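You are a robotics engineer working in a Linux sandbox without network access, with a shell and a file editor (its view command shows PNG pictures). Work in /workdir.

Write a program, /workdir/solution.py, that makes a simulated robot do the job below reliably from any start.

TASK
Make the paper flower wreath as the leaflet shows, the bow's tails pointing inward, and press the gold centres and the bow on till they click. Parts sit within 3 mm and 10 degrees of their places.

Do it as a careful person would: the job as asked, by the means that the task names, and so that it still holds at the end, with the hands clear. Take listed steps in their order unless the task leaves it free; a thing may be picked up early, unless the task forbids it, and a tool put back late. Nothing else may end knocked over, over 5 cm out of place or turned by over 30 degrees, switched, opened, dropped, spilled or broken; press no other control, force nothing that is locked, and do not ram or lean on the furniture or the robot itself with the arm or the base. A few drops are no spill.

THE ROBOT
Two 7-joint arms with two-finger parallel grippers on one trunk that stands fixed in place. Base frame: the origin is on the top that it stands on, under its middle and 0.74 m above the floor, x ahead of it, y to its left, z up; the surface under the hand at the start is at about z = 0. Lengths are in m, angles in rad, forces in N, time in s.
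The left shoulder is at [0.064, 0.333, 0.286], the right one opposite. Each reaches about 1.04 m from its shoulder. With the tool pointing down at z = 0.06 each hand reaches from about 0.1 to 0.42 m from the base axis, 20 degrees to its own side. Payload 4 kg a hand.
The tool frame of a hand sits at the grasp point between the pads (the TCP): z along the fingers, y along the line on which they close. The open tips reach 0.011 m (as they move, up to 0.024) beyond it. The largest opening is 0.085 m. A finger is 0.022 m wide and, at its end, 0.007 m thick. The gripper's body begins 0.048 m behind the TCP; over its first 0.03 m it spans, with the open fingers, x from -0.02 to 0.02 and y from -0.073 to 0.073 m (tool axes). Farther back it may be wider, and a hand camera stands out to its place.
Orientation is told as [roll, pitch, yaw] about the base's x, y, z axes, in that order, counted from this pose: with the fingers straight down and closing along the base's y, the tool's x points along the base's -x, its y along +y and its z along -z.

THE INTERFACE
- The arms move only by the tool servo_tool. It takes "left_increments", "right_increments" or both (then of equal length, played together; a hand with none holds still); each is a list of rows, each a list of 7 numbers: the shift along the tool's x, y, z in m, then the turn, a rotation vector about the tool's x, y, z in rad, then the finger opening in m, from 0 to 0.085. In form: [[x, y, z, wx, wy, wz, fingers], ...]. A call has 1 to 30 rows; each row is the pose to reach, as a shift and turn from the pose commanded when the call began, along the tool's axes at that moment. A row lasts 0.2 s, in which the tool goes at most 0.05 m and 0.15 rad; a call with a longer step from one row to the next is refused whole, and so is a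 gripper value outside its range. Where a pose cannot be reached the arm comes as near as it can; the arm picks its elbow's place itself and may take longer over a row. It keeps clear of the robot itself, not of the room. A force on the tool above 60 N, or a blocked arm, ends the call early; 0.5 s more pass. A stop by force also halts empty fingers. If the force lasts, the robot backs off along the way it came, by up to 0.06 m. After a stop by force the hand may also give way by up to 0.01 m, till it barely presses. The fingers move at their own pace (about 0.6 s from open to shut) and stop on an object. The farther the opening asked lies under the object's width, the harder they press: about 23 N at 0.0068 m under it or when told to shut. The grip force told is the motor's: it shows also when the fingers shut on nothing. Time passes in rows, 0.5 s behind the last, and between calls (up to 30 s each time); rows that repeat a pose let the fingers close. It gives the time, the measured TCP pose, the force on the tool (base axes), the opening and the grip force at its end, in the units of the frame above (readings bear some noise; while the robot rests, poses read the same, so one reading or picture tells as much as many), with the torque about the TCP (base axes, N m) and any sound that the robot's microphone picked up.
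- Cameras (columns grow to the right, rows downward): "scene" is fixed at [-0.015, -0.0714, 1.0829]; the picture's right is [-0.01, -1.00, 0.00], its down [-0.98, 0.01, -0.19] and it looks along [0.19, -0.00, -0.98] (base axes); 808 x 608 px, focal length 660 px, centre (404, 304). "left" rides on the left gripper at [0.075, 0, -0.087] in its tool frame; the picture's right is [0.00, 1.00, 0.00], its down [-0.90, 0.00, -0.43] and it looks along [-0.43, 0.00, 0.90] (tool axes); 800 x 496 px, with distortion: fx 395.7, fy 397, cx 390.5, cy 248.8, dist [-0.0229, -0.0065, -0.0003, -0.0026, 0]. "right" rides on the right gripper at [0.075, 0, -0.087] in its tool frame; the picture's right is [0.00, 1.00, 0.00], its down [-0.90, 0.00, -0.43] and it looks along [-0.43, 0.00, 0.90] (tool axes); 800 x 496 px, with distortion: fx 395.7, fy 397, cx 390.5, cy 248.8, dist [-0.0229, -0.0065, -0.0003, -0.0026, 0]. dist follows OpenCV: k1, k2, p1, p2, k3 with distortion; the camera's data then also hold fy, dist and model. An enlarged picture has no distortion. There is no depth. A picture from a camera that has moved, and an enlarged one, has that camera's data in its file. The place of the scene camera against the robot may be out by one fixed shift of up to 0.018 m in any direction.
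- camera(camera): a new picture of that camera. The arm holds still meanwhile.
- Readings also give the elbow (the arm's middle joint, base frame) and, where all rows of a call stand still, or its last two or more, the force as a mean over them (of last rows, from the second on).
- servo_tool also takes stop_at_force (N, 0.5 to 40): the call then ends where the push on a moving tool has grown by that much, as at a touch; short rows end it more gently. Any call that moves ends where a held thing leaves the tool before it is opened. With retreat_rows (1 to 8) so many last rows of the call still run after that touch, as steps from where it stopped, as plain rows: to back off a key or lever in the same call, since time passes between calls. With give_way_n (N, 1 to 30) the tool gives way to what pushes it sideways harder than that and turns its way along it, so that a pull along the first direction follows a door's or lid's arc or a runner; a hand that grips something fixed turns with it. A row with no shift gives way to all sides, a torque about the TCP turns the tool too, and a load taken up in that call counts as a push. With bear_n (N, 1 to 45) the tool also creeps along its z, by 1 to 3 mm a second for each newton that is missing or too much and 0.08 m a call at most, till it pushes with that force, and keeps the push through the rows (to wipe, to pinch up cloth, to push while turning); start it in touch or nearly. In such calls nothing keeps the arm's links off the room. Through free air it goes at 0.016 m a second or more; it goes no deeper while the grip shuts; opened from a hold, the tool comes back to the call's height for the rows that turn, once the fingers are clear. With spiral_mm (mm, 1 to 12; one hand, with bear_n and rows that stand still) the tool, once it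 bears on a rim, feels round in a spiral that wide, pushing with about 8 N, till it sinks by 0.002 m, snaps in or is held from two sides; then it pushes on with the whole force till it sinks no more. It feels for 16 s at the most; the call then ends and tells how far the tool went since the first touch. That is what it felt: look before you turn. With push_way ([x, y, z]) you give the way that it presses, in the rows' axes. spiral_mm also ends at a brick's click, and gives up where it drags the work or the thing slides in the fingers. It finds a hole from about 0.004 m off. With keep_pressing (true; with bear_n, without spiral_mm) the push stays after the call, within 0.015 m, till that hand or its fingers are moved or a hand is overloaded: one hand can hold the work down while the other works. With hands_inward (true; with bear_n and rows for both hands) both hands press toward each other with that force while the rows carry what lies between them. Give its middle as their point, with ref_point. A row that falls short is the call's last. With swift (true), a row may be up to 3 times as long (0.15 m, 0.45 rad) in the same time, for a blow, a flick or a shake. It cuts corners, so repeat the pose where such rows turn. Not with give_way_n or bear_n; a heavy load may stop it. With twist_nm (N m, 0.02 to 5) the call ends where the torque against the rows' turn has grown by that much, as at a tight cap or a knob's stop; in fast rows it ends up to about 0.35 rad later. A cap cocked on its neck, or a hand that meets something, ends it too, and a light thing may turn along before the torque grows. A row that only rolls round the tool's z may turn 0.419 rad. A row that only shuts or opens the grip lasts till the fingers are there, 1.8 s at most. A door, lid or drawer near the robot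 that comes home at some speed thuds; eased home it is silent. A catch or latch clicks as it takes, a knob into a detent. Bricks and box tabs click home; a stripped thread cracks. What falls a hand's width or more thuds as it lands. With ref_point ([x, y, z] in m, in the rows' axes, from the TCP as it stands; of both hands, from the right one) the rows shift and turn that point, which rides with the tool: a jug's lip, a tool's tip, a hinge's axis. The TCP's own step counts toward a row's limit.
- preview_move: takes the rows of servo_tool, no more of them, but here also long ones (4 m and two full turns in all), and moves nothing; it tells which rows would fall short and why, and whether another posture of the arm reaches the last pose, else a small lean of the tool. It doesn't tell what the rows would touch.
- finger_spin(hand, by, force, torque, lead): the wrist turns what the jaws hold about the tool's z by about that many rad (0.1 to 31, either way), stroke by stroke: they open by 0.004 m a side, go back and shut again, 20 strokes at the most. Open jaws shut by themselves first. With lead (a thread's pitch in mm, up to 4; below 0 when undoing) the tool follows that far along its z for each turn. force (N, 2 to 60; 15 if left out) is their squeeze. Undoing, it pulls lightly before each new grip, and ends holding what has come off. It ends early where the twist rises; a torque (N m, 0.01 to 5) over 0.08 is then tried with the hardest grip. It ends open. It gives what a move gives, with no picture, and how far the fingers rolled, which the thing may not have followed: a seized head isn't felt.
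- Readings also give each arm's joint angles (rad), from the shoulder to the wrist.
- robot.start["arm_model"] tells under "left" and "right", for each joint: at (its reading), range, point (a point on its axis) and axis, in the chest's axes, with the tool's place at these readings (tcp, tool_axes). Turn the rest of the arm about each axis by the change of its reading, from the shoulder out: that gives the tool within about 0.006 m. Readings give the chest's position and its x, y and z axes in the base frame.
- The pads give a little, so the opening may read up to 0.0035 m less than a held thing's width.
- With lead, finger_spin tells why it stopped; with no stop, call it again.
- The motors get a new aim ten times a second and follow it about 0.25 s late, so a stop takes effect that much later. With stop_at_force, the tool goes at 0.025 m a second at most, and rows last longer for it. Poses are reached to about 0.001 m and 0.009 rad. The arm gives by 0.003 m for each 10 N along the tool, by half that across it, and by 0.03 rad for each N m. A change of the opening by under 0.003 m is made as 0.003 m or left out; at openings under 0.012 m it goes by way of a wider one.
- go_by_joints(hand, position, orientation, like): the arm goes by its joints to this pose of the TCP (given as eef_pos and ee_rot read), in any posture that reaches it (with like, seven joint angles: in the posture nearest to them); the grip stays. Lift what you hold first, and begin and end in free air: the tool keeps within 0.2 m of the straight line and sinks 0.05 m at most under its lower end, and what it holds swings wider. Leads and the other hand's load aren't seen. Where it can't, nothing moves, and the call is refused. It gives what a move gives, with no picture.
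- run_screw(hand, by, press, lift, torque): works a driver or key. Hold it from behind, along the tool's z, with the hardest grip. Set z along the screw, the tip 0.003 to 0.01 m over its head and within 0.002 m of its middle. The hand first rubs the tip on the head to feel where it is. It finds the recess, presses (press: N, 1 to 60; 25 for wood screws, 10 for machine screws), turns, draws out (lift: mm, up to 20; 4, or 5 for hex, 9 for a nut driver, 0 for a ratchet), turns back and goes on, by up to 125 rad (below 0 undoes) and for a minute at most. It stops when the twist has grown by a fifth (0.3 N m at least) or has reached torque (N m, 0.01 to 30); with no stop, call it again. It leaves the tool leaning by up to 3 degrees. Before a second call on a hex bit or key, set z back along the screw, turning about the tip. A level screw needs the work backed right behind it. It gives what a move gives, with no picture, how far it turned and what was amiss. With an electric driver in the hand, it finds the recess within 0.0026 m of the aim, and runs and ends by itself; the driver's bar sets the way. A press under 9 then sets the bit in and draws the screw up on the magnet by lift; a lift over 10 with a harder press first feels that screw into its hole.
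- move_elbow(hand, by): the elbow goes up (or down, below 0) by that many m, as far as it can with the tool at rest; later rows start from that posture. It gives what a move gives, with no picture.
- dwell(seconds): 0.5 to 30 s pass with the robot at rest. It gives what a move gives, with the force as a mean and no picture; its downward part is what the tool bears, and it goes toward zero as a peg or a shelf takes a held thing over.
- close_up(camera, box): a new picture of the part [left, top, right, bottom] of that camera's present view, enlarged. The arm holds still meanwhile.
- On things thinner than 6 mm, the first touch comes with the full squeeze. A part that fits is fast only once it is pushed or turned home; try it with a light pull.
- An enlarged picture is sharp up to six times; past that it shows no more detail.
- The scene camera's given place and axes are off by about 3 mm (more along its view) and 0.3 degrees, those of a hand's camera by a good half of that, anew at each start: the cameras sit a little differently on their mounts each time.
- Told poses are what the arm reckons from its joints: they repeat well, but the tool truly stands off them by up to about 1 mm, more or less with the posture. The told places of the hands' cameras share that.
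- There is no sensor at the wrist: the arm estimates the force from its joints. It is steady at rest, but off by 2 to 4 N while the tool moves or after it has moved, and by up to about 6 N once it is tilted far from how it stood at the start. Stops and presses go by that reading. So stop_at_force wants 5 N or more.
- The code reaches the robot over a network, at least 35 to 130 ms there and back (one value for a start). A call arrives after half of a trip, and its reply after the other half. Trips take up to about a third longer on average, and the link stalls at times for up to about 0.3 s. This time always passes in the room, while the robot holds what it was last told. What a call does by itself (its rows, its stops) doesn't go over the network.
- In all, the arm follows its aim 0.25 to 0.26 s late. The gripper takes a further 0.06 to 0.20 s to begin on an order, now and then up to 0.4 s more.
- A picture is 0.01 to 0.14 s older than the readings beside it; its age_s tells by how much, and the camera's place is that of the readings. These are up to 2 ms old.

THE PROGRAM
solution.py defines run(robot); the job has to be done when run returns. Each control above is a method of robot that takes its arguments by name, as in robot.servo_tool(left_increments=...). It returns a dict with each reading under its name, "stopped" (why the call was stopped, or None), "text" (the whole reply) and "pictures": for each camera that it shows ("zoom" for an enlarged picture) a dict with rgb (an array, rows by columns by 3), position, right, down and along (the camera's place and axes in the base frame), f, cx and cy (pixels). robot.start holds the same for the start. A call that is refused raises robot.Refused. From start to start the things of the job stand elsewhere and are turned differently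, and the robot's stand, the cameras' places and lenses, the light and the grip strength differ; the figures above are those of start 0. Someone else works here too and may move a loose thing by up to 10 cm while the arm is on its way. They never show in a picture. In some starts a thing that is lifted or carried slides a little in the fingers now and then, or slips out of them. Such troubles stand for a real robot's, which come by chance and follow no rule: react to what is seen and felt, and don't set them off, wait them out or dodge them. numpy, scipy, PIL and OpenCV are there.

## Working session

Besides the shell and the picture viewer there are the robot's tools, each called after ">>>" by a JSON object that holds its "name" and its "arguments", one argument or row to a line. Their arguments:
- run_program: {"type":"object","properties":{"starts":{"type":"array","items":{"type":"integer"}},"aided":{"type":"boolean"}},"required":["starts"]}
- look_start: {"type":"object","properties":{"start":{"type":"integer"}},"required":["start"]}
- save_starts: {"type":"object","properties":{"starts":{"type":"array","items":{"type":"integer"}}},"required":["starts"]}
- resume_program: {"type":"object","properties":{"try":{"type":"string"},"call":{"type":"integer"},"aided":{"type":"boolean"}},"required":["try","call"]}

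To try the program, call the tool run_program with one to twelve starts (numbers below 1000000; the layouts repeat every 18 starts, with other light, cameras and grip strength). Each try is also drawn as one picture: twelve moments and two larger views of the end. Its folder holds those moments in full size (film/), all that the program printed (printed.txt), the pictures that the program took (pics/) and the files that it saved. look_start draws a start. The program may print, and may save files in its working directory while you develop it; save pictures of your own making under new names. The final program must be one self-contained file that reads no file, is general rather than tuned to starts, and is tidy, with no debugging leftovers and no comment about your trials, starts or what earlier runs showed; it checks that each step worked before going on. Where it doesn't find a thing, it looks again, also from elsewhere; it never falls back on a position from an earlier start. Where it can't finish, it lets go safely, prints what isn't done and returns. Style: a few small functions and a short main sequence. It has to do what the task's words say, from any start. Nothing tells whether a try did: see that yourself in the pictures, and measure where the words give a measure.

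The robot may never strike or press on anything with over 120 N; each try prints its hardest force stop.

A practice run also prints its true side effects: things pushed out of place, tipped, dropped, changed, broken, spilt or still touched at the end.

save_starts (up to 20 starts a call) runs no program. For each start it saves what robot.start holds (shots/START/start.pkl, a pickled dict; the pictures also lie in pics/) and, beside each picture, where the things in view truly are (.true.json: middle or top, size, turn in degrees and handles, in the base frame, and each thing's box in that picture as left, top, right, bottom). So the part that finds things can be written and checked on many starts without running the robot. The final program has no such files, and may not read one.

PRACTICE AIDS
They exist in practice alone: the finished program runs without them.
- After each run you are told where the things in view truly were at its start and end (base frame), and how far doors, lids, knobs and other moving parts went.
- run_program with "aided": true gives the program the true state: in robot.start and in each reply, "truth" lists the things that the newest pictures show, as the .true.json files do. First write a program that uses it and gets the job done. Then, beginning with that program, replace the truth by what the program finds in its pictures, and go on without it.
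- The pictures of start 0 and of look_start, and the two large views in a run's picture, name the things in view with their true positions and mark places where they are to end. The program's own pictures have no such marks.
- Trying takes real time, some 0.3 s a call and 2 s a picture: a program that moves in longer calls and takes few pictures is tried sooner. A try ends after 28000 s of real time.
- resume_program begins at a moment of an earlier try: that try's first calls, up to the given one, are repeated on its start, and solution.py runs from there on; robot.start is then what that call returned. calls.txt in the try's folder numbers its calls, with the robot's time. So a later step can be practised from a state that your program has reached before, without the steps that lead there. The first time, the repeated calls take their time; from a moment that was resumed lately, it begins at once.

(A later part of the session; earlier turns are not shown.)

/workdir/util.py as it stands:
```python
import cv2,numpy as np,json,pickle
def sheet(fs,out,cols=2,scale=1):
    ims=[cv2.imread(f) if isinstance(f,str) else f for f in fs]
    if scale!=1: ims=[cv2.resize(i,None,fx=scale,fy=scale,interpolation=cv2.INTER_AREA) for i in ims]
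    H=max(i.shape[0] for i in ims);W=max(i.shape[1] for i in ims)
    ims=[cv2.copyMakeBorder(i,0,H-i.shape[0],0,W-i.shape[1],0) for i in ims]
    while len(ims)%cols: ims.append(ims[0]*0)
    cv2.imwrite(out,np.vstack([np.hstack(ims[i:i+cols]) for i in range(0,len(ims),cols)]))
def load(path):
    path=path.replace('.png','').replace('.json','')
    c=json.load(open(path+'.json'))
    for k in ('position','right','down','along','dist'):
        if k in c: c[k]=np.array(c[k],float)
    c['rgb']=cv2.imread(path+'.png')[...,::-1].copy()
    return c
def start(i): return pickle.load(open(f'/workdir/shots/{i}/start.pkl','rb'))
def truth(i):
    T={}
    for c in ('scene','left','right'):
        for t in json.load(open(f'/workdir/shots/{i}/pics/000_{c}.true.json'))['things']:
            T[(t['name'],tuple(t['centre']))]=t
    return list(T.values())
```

>>> {"name": "run_program", "arguments": {
  "starts": [1],
  "aided": true
}}

```text
start 1: the program ran to its end; ended at 185 s after 123 calls; force stops 0; side effects: none; picture: runs/008_start1/film.png
truly, at the start (base frame, m): wreath ring middle [0.32, -0.12, 0.012], turned -90.0 degrees; leaf rosette middle [0.131, -0.085, 0.005], turned 100.0 degrees; large white flower middle [0.075, -0.217, 0.004], turned -104.0 degrees; small white flower middle [0.486, 0.204, 0.003], turned 7.0 degrees; leaf rosette middle [0.464, -0.419, 0.005], turned 165.0 degrees; large red flower middle [0.4, -0.31, 0.004], turned 144.0 degrees; small red flower middle [0.149, -0.169, 0.003], turned 157.0 degrees; leaf rosette middle [0.155, 0.157, 0.005], turned -29.0 degrees; large blue flower middle [0.3, -0.37, 0.004], turned -88.0 degrees; small blue flower middle [0.332, 0.19, 0.003], turned -18.0 degrees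; gold flower centre middle [0.137, 0.012, 0.006], turned -137.0 degrees; gold flower centre middle [0.301, 0.056, 0.006], turned 156.0 degrees; gold flower centre middle [0.449, -0.133, 0.006], turned 77.0 degrees; purple paper bow middle [0.334, -0.485, 0.006], turned 23.0 degrees; wreath leaflet middle [0.58, -0.129, 0.133], turned -93.0 degrees
truly, at the end (base frame, m): wreath ring middle [0.318, -0.12, 0.012], turned -90.0 degrees; leaf rosette middle [0.131, -0.085, 0.005], turned 100.0 degrees; large white flower middle [0.075, -0.217, 0.004], turned -104.0 degrees; small white flower middle [0.486, 0.204, 0.003], turned 7.0 degrees; leaf rosette middle [0.247, -0.12, 0.014], turned -150.0 degrees; large red flower middle [0.247, -0.12, 0.016], turned 120.0 degrees; small red flower middle [0.247, -0.119, 0.018], turned 90.0 degrees; leaf rosette middle [0.155, 0.157, 0.005], turned -29.0 degrees; large blue flower middle [0.3, -0.37, 0.004], turned -88.0 degrees; small blue flower middle [0.332, 0.19, 0.003], turned -18.0 degrees; gold flower centre middle [0.137, 0.012, 0.006], turned -137.0 degrees; gold flower centre middle [0.247, -0.12, 0.025], turned 156.0 degrees; gold flower centre middle [0.449, -0.133, 0.006], turned 77.0 degrees; purple paper bow middle [0.38, -0.12, 0.015], turned -90.0 degrees; wreath leaflet middle [0.58, -0.129, 0.133], turned -93.0 degrees
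n the row's line, as far along as the tool got"}
part (390.9,-119.9,13.4) yaw -90.0 tilt 0.3
inhand (2.3,-0.2,-24.4) yaw -90.7 tilt 2.0 -> (0.8,0.1,-22.4) yaw -90.7 tilt 0.3 0.7572263953770828 1.0
   t169.0 r (389.7,-119.6,37.6) yaw 0.7 tilt 1.9 w 58.1 g 21.1 F [-0.1 -0.6  2.4] q [ 0.54  0.64 -0.02  2.01 -0.    0.52  2.6 ] 
part (391.2,-119.8,13.2) yaw -90.0 tilt 0.3
['time_s: 169.0']
   t170.4 r (389.6,-119.3,37.5) yaw 0.7 tilt 1.9 w 58.1 g 21.3 F [-0.3  0.2  4.6] q [ 0.53  0.64 -0.02  2.01 -0.    0.52  2.6 ] 
part (391.1,-119.5,13.1) yaw -90.0 tilt 0.2
['time_s: 170.4']
   t171.8 r (388.7,-120.0,34.3) yaw 0.7 tilt 1.9 w 58.1 g 21.1 F [ 0.7 -0.4 -0.3] q [ 0.54  0.65 -0.02  2.01 -0.    0.51  2.6 ] 
part (390.2,-120.2,9.9) yaw -90.0 tilt 0.3
['time_s: 171.8']
   t173.2 r (388.9,-120.1,33.6) yaw 0.7 tilt 1.9 w 58.1 g 21.3 F [ 0.1 -0.4  0.9] q [ 0.54  0.65 -0.02  2.01 -0.    0.51  2.6 ] 
part (390.4,-120.3,9.2) yaw -90.0 tilt 0.3
['time_s: 173.2']
   t174.6 r (388.9,-120.1,33.1) yaw 0.7 tilt 1.9 w 58.1 g 21.3 F [ 0.  -0.3  1.4] q [ 0.54  0.65 -0.02  2.01 -0.    0.51  2.6 ] 
part (390.4,-120.3,8.7) yaw -90.0 tilt 0.3
['time_s: 174.6']
   t175.9 r (389.1,-119.7,32.9) yaw 0.7 tilt 1.9 w 58.1 g 22.2 F [-0.3 -0.4  2.8] q [ 0.54  0.65 -0.02  2.01 -0.    0.51  2.6 ] 
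part (390.6,-119.9,8.5) yaw -90.0 tilt 0.3
['time_s: 175.9']
   t177.4 r (389.3,-119.5,32.6) yaw 0.7 tilt 1.8 w 58.1 g 21.9 F [-0.5 -0.6  4.6] q [ 0.54  0.65 -0.02  2.01 -0.    0.51  2.6 ] 
part (390.8,-119.7,8.2) yaw -90.0 tilt 0.3
['time_s: 177.4']
   t178.8 r (389.1,-119.9,31.7) yaw 0.6 tilt 1.7 w 58.1 g 21.9 F [-1.3 -1.3  5.8] q [ 0.54  0.65 -0.02  2.01  0.    0.5   2.6 ] {'heard': 'snap'}
part (390.6,-120.2,7.3) yaw -90.1 tilt 0.5
['time_s: 178.8', 'heard: snap']
inhand (2.3,-0.2,-24.4) yaw -90.7 tilt 2.0 -> (0.9,-0.1,-22.6) yaw -90.4 tilt 1.1 0.7581100347337076 1.0
   t180.8 r (389.0,-119.9,31.7) yaw 0.6 tilt 1.5 w 65.9 g 0.1 F [ 0.2 -0.2  0.1] q [ 0.54  0.65 -0.02  2.02  0.    0.5   2.59] 
   t182.6 r (388.8,-119.4,65.0) yaw 0.6 tilt 1.9 w 65.9 g 0.1 F [ 1.7 -0.8 -0.6] q [ 0.52  0.58 -0.04  1.99  0.    0.6   2.59] 
after
inhand (3.8,-1.0,-54.9) yaw -90.6 tilt 1.9 -> (2.2,-0.7,-55.7) yaw -90.5 tilt 2.3 0.7618371396166316 1.0
want (390.8,-120.4,10.0) yaw -90.0 tilt 0.0 is (389.1,-120.1,9.2) yaw -90.0 tilt 0.5
ik [0.6752 0.2498 0.     2.0705 0.0001 0.8214 2.3663] [ True]
   t184.5 r (319.9,-120.2,170.2) yaw -5.5 tilt 0.2 w 65.9 g 0.0 F [ 1.1 -0.3  0.2] q [ 0.68  0.25  0.01  2.07 -0.    0.82  2.38]
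```

```bash
cd /workdir; sed 's/ q \[[^]]*\]//' runs/008_start1/printed.txt | grep -v '^ik\|^\[.time' | cut -c1-190; ls runs/008_start1
```

```text
   t0.0 l (434.2,151.0,289.0) yaw 0.1 tilt 0.0 w 85.0 g 0.0 F [0. 0. 0.] PIC 
   t0.0 r (462.1,-286.6,275.2) yaw 0.0 tilt 0.0 w 85.0 g 0.1 F [0. 0. 0.] PIC 
[-0.      0.0013  0.0001] [ 0.0016 -0.0001  0.    ]
   t4.7 r (320.0,-119.9,170.4) yaw -5.8 tilt 0.3 w 85.0 g 0.1 F [ 1.5 -0.5 -1.1] 
ring (321.0,-120.6,0.0) yaw -90.0 tilt 0.0 0.91339
   t8.0 r (349.5,-380.5,79.5) yaw -59.9 tilt 0.3 w 85.0 g 0.2 F [ 0.4  0.7 -0.5] 
   t9.4 r (350.5,-380.2,79.6) yaw -59.9 tilt 0.3 w 63.2 g 0.0 F [ 0.1  0.4 -0.5] 
   t11.1 r (464.2,-419.3,69.9) yaw -75.2 tilt 0.3 w 63.2 g 0.1 F [ 0.9 -0.3  0.4] 
rough leaf (464.1,-419.5,0.0) yaw 45.0 tilt 0.0 0.8380024392769174 0.10162186622619629
exact (464.3,-419.6,0.2) yaw 164.8 tilt 0.2 1.0
   t13.0 r (463.8,-419.0,41.0) yaw -74.6 tilt 0.3 w 63.2 g 0.0 F [ 0.8 -0.9 -0.5] 
   t14.8 r (464.0,-420.1,25.5) yaw -75.2 tilt 0.3 w 63.2 g 0.0 F [ 1.8 -0.5  0.6] 
   t16.4 r (464.0,-420.1,25.6) yaw -75.2 tilt 0.3 w 50.7 g 9.7 F [ 1.9 -0.4  0.9] 
   t18.4 r (464.3,-419.9,70.1) yaw -75.2 tilt 0.3 w 50.7 g 10.0 F [ 1.7 -0.7 -0.7] 
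   t20.1 r (350.0,-379.9,80.6) yaw -59.8 tilt 0.2 w 50.7 g 9.2 F [ 0.8  0.2 -0.4] 
   t23.1 r (289.2,-143.4,68.8) yaw -30.3 tilt 0.4 w 50.7 g 9.7 F [ 0.9  0.6 -0.9] 
peg [ 0.25   -0.1206  0.025 ] [ 0.2495 -0.1203  0.025 ]
inhand (-0.6,0.4,-25.6) yaw -119.8 tilt 0.3 -> (-0.6,0.1,-25.4) yaw -119.8 tilt 0.7 0.6816655216489862 1.0
   t25.2 r (250.3,-120.8,68.8) yaw -30.4 tilt 0.3 w 50.7 g 9.4 F [ 0.8  0.6 -0.5] 
   t26.8 r (249.6,-120.7,52.7) yaw -30.0 tilt 1.0 w 50.7 g 9.0 F [0.3 0.2 0.7] 
part (249.2,-120.8,27.3) yaw -149.8 tilt 0.4
   t28.0 r (250.3,-119.8,51.6) yaw -30.5 tilt 0.9 w 50.7 g 9.6 F [0.6 0.8 0.1] 
part (249.7,-119.8,26.2) yaw -150.2 tilt 0.2
   t30.6 r (249.7,-120.8,36.5) yaw -30.0 tilt 0.5 w 50.7 g 9.6 F [1.3 0.4 0.3] 
part (249.1,-120.6,11.1) yaw -149.7 tilt 0.3
inhand (-0.6,0.1,-25.4) yaw -119.8 tilt 0.7 -> (-0.5,0.4,-25.3) yaw -119.7 tilt 0.7 0.743376702348718 0.9722222222222222
   t32.2 r (249.7,-120.7,36.6) yaw -30.0 tilt 0.6 w 58.9 g 0.1 F [1.  0.4 0.5] 
   t34.0 r (249.9,-121.0,71.8) yaw -30.0 tilt 0.6 w 58.9 g 0.1 F [ 0.8  0.9 -0.7] 
after
inhand (-1.1,0.8,-61.8) yaw -120.0 tilt 0.6 -> (-0.4,0.5,-62.6) yaw -119.9 tilt 0.3 0.7871072187639542 1.0
want (249.5,-120.3,10.0) yaw -150.0 tilt 0.0 is (249.9,-121.0,9.2) yaw -149.9 tilt 0.2
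   t35.5 r (249.9,-121.0,71.7) yaw -30.0 tilt 0.6 w 56.2 g 0.1 F [ 0.8  0.9 -0.7] 
   t38.4 r (399.8,-310.7,70.4) yaw -36.0 tilt 0.4 w 56.2 g 0.1 F [ 0.5 -0.5 -0.3] 
rough large (400.6,-310.1,0.0) yaw 24.0 tilt 0.0 0.8466375991565844 0.03682756423950195
exact (400.8,-310.3,-0.1) yaw 144.4 tilt 0.2 1.0
   t40.2 r (400.6,-309.5,41.2) yaw -35.9 tilt 0.5 w 56.2 g 0.0 F [ 0.4  0.1 -0.4] 
   t42.0 r (401.1,-310.2,25.2) yaw -35.9 tilt 0.2 w 56.2 g 0.1 F [0.2 0.3 0. ] 
   t43.4 r (401.1,-310.3,25.3) yaw -35.9 tilt 0.3 w 45.2 g 11.3 F [ 0.2  0.4 -0.3] 
   t45.4 r (400.7,-309.7,70.7) yaw -35.9 tilt 0.3 w 45.2 g 11.1 F [ 1.1 -0.2  0.4] 
   t49.0 r (272.9,-159.9,68.3) yaw -59.8 tilt 0.3 w 45.2 g 11.1 F [ 1.6 -0.2  0.3] 
peg [ 0.25   -0.1206  0.025 ] [ 0.2497 -0.1206  0.025 ]
inhand (-0.5,-0.3,-25.3) yaw 179.9 tilt 0.3 -> (-0.4,0.5,-25.1) yaw -179.6 tilt 0.4 0.7376929954173057 1.0
   t51.0 r (249.7,-121.3,68.1) yaw -60.4 tilt 0.2 w 45.2 g 11.0 F [ 0.4 -0.1 -0.1] 
   t52.5 r (249.9,-121.0,52.6) yaw -60.4 tilt 0.3 w 45.2 g 11.6 F [0.4 0.1 0.4] 
part (250.0,-120.5,27.5) yaw 120.1 tilt 0.1
   t53.7 r (249.4,-121.3,51.2) yaw -60.4 tilt 0.9 w 45.2 g 11.3 F [ 1.6 -0.3  0.2] 
part (249.3,-120.9,26.1) yaw 120.1 tilt 0.5
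   t55.8 r (249.6,-120.9,42.3) yaw -60.9 tilt 0.2 w 45.2 g 10.9 F [ 0.9 -0.6  0. ] 
part (249.8,-120.4,17.2) yaw 119.5 tilt 0.3
inhand (-0.4,0.5,-25.1) yaw -179.6 tilt 0.4 -> (-0.6,0.5,-25.1) yaw -179.5 tilt 0.4 0.7272228942524553 1.0
   t57.6 r (249.7,-120.9,42.3) yaw -60.9 tilt 0.2 w 53.0 g 0.1 F [ 0.8 -0.5  0. ] 
   t59.4 r (249.7,-121.2,77.3) yaw -60.9 tilt 0.2 w 53.0 g 0.0 F [ 0.9  0.1 -1.3] 
after
inhand (-0.8,0.4,-64.3) yaw -179.1 tilt 0.2 -> (-0.8,0.6,-65.1) yaw -178.4 tilt 0.0 0.7819509691170883 1.0
want (249.7,-120.6,13.0) yaw 120.0 tilt 0.0 is (249.8,-120.5,12.2) yaw 120.7 tilt 0.2
   t66.8 r (359.8,-479.9,79.6) yaw 99.8 tilt 0.2 w 53.0 g 0.1 F [ 1.   0.3 -0.3] 
   t71.0 l (330.2,49.6,80.1) yaw 59.9 tilt 0.2 w 85.0 g 0.0 F [-0.2  0.2  1. ] 
   t72.6 l (330.1,49.7,80.0) yaw 59.9 tilt 0.2 w 43.3 g 0.0 F [-0.1  0.2  1.2] 
   t77.0 l (149.0,-169.6,70.8) yaw 96.8 tilt 0.3 w 43.3 g 0.1 F [-0.6 -0.1  1. ] 
rough small (148.6,-170.2,0.0) yaw 39.0 tilt 0.0 0.7360860542750634 0.034204959869384766
exact (148.8,-169.5,-0.4) yaw 157.2 tilt 0.2 1.0
   t78.7 l (148.6,-169.7,42.4) yaw 99.3 tilt 0.3 w 43.3 g 0.0 F [-0.9 -0.2  1.4] 
   t80.7 l (148.9,-170.4,25.1) yaw 98.8 tilt 0.2 w 43.3 g 0.1 F [-0.8  0.9  1.5] 
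   t82.3 l (149.0,-170.4,25.1) yaw 98.8 tilt 0.3 w 31.6 g 11.5 F [0.4 0.8 2.3] 
   t84.3 l (148.6,-170.0,70.1) yaw 98.8 tilt 0.3 w 31.6 g 12.1 F [-1.2  1.   1.7] 
   t89.4 l (289.2,-98.3,68.3) yaw 29.8 tilt 0.2 w 31.6 g 11.9 F [-1.4  0.4  1.7] 
peg [ 0.25   -0.1206  0.025 ] [ 0.2493 -0.12    0.025 ]
inhand (0.2,0.2,-25.1) yaw 60.2 tilt 0.3 -> (0.5,-0.2,-25.1) yaw 58.6 tilt 0.8 0.6729541028830989 0.9722222222222222
   t91.3 l (248.0,-120.2,67.7) yaw 31.6 tilt 0.9 w 31.6 g 11.7 F [0.  0.3 0.2] 
   t92.9 l (248.8,-119.4,53.1) yaw 31.2 tilt 0.7 w 31.6 g 11.8 F [-0.8  0.8  1. ] 
part (249.5,-119.6,28.0) yaw 89.8 tilt 0.1
   t94.1 l (248.4,-120.2,51.2) yaw 31.2 tilt 0.7 w 31.6 g 11.4 F [-0.2  0.4  1.2] 
part (249.1,-120.4,26.1) yaw 89.8 tilt 0.1
   t95.9 l (248.9,-119.5,45.2) yaw 31.7 tilt 0.7 w 31.6 g 11.7 F [-0.3  0.7  1.3] 
part (249.6,-119.7,20.1) yaw 90.3 tilt 0.1
inhand (0.5,-0.2,-25.1) yaw 58.6 tilt 0.8 -> (0.7,0.1,-25.4) yaw 58.6 tilt 0.8 0.6298426600942534 1.0
   t97.5 l (249.0,-119.5,45.2) yaw 31.7 tilt 0.7 w 39.8 g 0.1 F [0.2 1.  1.6] 
   t99.3 l (248.6,-119.9,80.2) yaw 31.7 tilt 0.7 w 39.8 g 0.1 F [-0.7  1.2 -0.2] 
after
inhand (0.4,0.3,-64.2) yaw 58.3 tilt 0.7 -> (0.7,0.7,-65.8) yaw 59.1 tilt 0.5 0.6957546655306882 1.0
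want (249.3,-120.0,16.0) yaw 90.0 tilt 0.0 is (249.4,-119.6,14.4) yaw 90.8 tilt 0.2
   t101.0 l (248.5,-119.8,80.0) yaw 31.7 tilt 0.7 w 23.8 g 0.1 F [-0.9  1.3 -0.3] 
   t102.8 l (301.1,56.6,74.0) yaw 30.3 tilt 0.4 w 23.8 g 0.1 F [-0.9 -0.6  1.5] 
rough centre (301.6,55.5,0.0) yaw 0.0 tilt 0.0 0.8064115529559924 0.007351398468017578
zoom (301.4,55.4,0.0) yaw 0.0 tilt 0.0 0.8585417131026908
   t104.5 l (301.3,55.1,43.7) yaw 29.7 tilt 0.5 w 23.8 g 0.0 F [0.7 0.2 1.3] 
   t106.3 l (301.5,55.4,28.8) yaw 29.7 tilt 0.2 w 23.8 g 0.0 F [0.5 0.1 2. ] 
   t108.4 l (301.6,55.3,28.9) yaw 29.7 tilt 0.2 w 12.5 g 20.9 F [0.4 0.1 2.1] 
   t110.4 l (301.7,55.9,74.6) yaw 29.7 tilt 0.2 w 12.5 g 21.6 F [-0.7  0.4 -1.5] 
   t112.2 l (288.5,-98.3,71.7) yaw 29.7 tilt 0.2 w 12.5 g 21.1 F [-0.9  0.9  0.7] 
peg [ 0.25   -0.1206  0.025 ] [ 0.2493 -0.1198  0.025 ]
inhand (0.1,0.3,-28.9) yaw -29.7 tilt 0.2 -> (0.1,0.0,-28.9) yaw -29.7 tilt 0.2 0.7425623361218346 0
   t114.1 l (249.6,-120.1,72.0) yaw 30.2 tilt 0.2 w 12.5 g 21.2 F [0.3 0.5 1.4] 
   t115.7 l (249.4,-119.6,56.9) yaw 30.2 tilt 0.2 w 12.5 g 21.3 F [-0.7  0.7  2.4] 
part (249.5,-119.6,28.0) yaw 0.5 tilt 0.1
   t116.9 l (249.6,-119.6,55.1) yaw 30.2 tilt 0.2 w 12.5 g 20.9 F [-0.5  0.3  2.5] 
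part (249.7,-119.6,26.2) yaw 0.5 tilt 0.1
   t119.9 l (249.0,-120.6,48.3) yaw 29.7 tilt 0.2 w 12.5 g 21.5 F [-0.1  2.4  6.6] 
part (249.1,-120.6,19.4) yaw 0.0 tilt 0.1
inhand (0.1,0.0,-28.9) yaw -29.7 tilt 0.2 -> (0.4,0.0,-28.9) yaw -29.7 tilt 0.2 0.7418697964082315 0
   t121.5 l (249.0,-120.6,48.2) yaw 29.7 tilt 0.2 w 12.5 g 21.8 F [-0.5  3.2  8.4] 
part (249.1,-120.6,19.3) yaw 0.0 tilt 0.1
   t122.8 l (249.1,-120.7,48.2) yaw 29.7 tilt 0.2 w 12.5 g 21.4 F [-0.6  3.8 10.4] 
part (249.2,-120.7,19.3) yaw 0.0 tilt 0.1
   t124.3 l (249.1,-120.7,48.1) yaw 29.7 tilt 0.2 w 12.5 g 21.2 F [-0.8  4.4 12.5] 
part (249.2,-120.7,19.2) yaw 0.0 tilt 0.1
   t125.7 l (249.0,-120.7,48.1) yaw 29.8 tilt 0.3 w 12.5 g 21.4 F [-0.2  4.5 14.2] 
part (249.2,-120.7,19.2) yaw 0.1 tilt 0.1
   t127.0 l (249.1,-120.8,48.0) yaw 29.7 tilt 0.2 w 12.5 g 21.2 F [-1.4  5.8 16.6] 
part (249.2,-120.8,19.1) yaw 0.1 tilt 0.0
   t128.4 l (249.1,-120.1,47.1) yaw 29.8 tilt 0.3 w 12.5 g 20.9 F [-0.8  6.3 16.4] {'heard': 'snap'}
part (249.3,-120.1,18.2) yaw 0.1 tilt 0.1
   t129.8 l (249.1,-120.1,47.1) yaw 29.7 tilt 0.2 w 12.5 g 22.2 F [-2.1  6.7 18. ] 
part (249.2,-120.1,18.2) yaw 0.0 tilt 0.1
   t131.2 l (249.2,-120.2,47.0) yaw 29.7 tilt 0.2 w 12.5 g 21.8 F [-2.4  7.4 19.9] 
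part (249.3,-120.2,18.1) yaw 0.0 tilt 0.1
inhand (0.1,0.0,-28.9) yaw -29.7 tilt 0.2 -> (0.1,-0.2,-28.9) yaw -29.7 tilt 0.2 0.7468855555032076 0
   t133.4 l (248.9,-120.1,47.1) yaw 29.7 tilt 0.1 w 19.9 g 0.1 F [-0.1  1.5  1.2] 
   t135.2 l (248.6,-120.8,72.7) yaw 29.7 tilt 0.3 w 19.9 g 0.0 F [-0.3  1.1 -0.2] 
after
inhand (1.1,0.7,-53.7) yaw -29.4 tilt 0.3 -> (0.6,0.7,-53.7) yaw -29.4 tilt 0.3 0.8606823147098435 0
want (249.3,-119.8,19.0) yaw 0.3 tilt 0.0 is (248.9,-120.1,19.0) yaw 0.3 tilt 0.0
   t137.5 l (329.7,149.9,80.8) yaw 60.2 tilt 0.3 w 19.9 g 0.1 F [-0.3  0.9  1.2] 
   t138.9 r (359.9,-479.8,79.7) yaw 99.8 tilt 0.2 w 69.8 g 0.0 F [ 1.1  0.2 -0.5] 
   t140.3 r (330.7,-477.5,67.6) yaw 113.0 tilt 0.2 w 69.8 g 0.0 F [ 1.5  0.4 -0.6] 
rough bow (331.3,-476.9,0.0) yaw 24.0 tilt 0.0 0.7679105171519158 0.3370058536529541
exact (331.4,-476.6,-0.1) yaw 22.9 tilt 0.4 1.0
   t142.4 r (331.8,-476.8,38.9) yaw 113.8 tilt 0.3 w 69.8 g 0.1 F [ 0.6 -0.2  0.2] 
   t144.4 r (331.2,-476.7,22.7) yaw 114.2 tilt 0.3 w 69.8 g 0.0 F [ 1.5 -0.2 -0.1] 
   t146.2 r (331.3,-476.8,23.0) yaw 114.2 tilt 0.2 w 57.3 g 17.5 F [1.4 0.  0.3] 
   t148.2 r (330.5,-476.8,67.9) yaw 114.2 tilt 0.2 w 57.3 g 17.8 F [ 1.3 -0.4 -1.4] 
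   t158.0 r (349.8,-300.5,79.9) yaw -30.1 tilt 0.1 w 56.9 g 17.4 F [ 0.9 -0.2 -0.4] 
   t159.9 r (437.0,-120.3,58.0) yaw 0.2 tilt 0.3 w 56.9 g 18.0 F [ 0.7 -0.5 -0.8] 
peg [ 0.392  -0.1206  0.0175] [ 0.3908 -0.1204  0.0175]
inhand (-0.1,0.0,-23.0) yaw -90.2 tilt 0.2 -> (2.3,-0.2,-24.4) yaw -90.7 tilt 2.0 0.5784316625991651 1.0
   t161.9 r (389.3,-120.1,61.0) yaw 0.6 tilt 2.3 w 56.9 g 17.1 F [ 0.2 -1.2 -0.2] 
   t163.5 r (389.8,-120.8,44.9) yaw 0.7 tilt 1.8 w 58.1 g 21.6 F [ 0.8 -0.5 -0.3] 
part (391.3,-120.8,20.5) yaw -90.0 tilt 0.3
   t164.7 r (388.7,-120.4,42.7) yaw 0.7 tilt 2.0 w 58.1 g 21.9 F [ 0.6 -0.4 -0.1] 
part (390.1,-120.6,18.3) yaw -90.0 tilt 0.3
   t167.4 r (389.4,-119.7,37.8) yaw 0.7 tilt 1.9 w 58.1 g 20.9 F [-0.3 -0.4  1. ] {'stopped': "stopped in row 10 (right hand): the force on the tool changed by as much as was asked; the comm
part (390.9,-119.9,13.4) yaw -90.0 tilt 0.3
inhand (2.3,-0.2,-24.4) yaw -90.7 tilt 2.0 -> (0.8,0.1,-22.4) yaw -90.7 tilt 0.3 0.7572263953770828 1.0
   t169.0 r (389.7,-119.6,37.6) yaw 0.7 tilt 1.9 w 58.1 g 21.1 F [-0.1 -0.6  2.4] 
part (391.2,-119.8,13.2) yaw -90.0 tilt 0.3
   t170.4 r (389.6,-119.3,37.5) yaw 0.7 tilt 1.9 w 58.1 g 21.3 F [-0.3  0.2  4.6] 
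part (391.1,-119.5,13.1) yaw -90.0 tilt 0.2
   t171.8 r (388.7,-120.0,34.3) yaw 0.7 tilt 1.9 w 58.1 g 21.1 F [ 0.7 -0.4 -0.3] 
part (390.2,-120.2,9.9) yaw -90.0 tilt 0.3
   t173.2 r (388.9,-120.1,33.6) yaw 0.7 tilt 1.9 w 58.1 g 21.3 F [ 0.1 -0.4  0.9] 
part (390.4,-120.3,9.2) yaw -90.0 tilt 0.3
   t174.6 r (388.9,-120.1,33.1) yaw 0.7 tilt 1.9 w 58.1 g 21.3 F [ 0.  -0.3  1.4] 
part (390.4,-120.3,8.7) yaw -90.0 tilt 0.3
   t175.9 r (389.1,-119.7,32.9) yaw 0.7 tilt 1.9 w 58.1 g 22.2 F [-0.3 -0.4  2.8] 
part (390.6,-119.9,8.5) yaw -90.0 tilt 0.3
   t177.4 r (389.3,-119.5,32.6) yaw 0.7 tilt 1.8 w 58.1 g 21.9 F [-0.5 -0.6  4.6] 
part (390.8,-119.7,8.2) yaw -90.0 tilt 0.3
   t178.8 r (389.1,-119.9,31.7) yaw 0.6 tilt 1.7 w 58.1 g 21.9 F [-1.3 -1.3  5.8] {'heard': 'snap'}
part (390.6,-120.2,7.3) yaw -90.1 tilt 0.5
inhand (2.3,-0.2,-24.4) yaw -90.7 tilt 2.0 -> (0.9,-0.1,-22.6) yaw -90.4 tilt 1.1 0.7581100347337076 1.0
   t180.8 r (389.0,-119.9,31.7) yaw 0.6 tilt 1.5 w 65.9 g 0.1 F [ 0.2 -0.2  0.1] 
   t182.6 r (388.8,-119.4,65.0) yaw 0.6 tilt 1.9 w 65.9 g 0.1 F [ 1.7 -0.8 -0.6] 
after
inhand (3.8,-1.0,-54.9) yaw -90.6 tilt 1.9 -> (2.2,-0.7,-55.7) yaw -90.5 tilt 2.3 0.7618371396166316 1.0
want (390.8,-120.4,10.0) yaw -90.0 tilt 0.0 is (389.1,-120.1,9.2) yaw -90.0 tilt 0.5
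   t184.5 r (319.9,-120.2,170.2) yaw -5.5 tilt 0.2 w 65.9 g 0.0 F [ 1.1 -0.3  0.2] 
calls.txt
d001_ring.jpg
d002_rough.jpg
d003_exact.jpg
d004_peg.jpg
d005_hand.jpg
d006_hand.jpg
d007_hand.jpg
d008_rough.jpg
d009_exact.jpg
d010_peg.jpg
d011_hand.jpg
d012_hand.jpg
d013_hand.jpg
d014_rough.jpg
d015_exact.jpg
d016_peg.jpg
d017_hand.jpg
d018_hand.jpg
d019_hand.jpg
d020_rough.jpg
d021_exact.jpg
d022_peg.jpg
d023_hand.jpg
d024_hand.jpg
d025_hand.jpg
d026_hand.jpg
d027_rough.jpg
d028_exact.jpg
d029_peg.jpg
d030_hand.jpg
d031_hand.jpg
d032_hand.jpg
d033_hand.jpg
film
film.png
pics
printed.txt
solution.py
```

```bash
cd /workdir && python -c "
from util import *
import glob
f=lambda n: cv2.resize(cv2.imread(glob.glob(f'runs/008_start1/d{n:03d}*')[0]),(330,330),interpolation=cv2.INTER_AREA)
sheet([f(n) for n in (1,4,6,16,18,21,22,23,25,26,29,30,31,32,33)],'v/a.png',5)"; cat runs/008_start1/calls.txt | tail -12 | cut -c1-200
```

```text
112 171.8 s servo_tool
113 173.2 s servo_tool
114 174.6 s servo_tool
115 175.9 s servo_tool
116 177.4 s servo_tool
117 178.8 s servo_tool
118 178.9 s close_up
119 180.8 s servo_tool
120 182.6 s servo_tool
121 182.7 s close_up
122 184.5 s go_by_joints
123 184.6 s camera
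```

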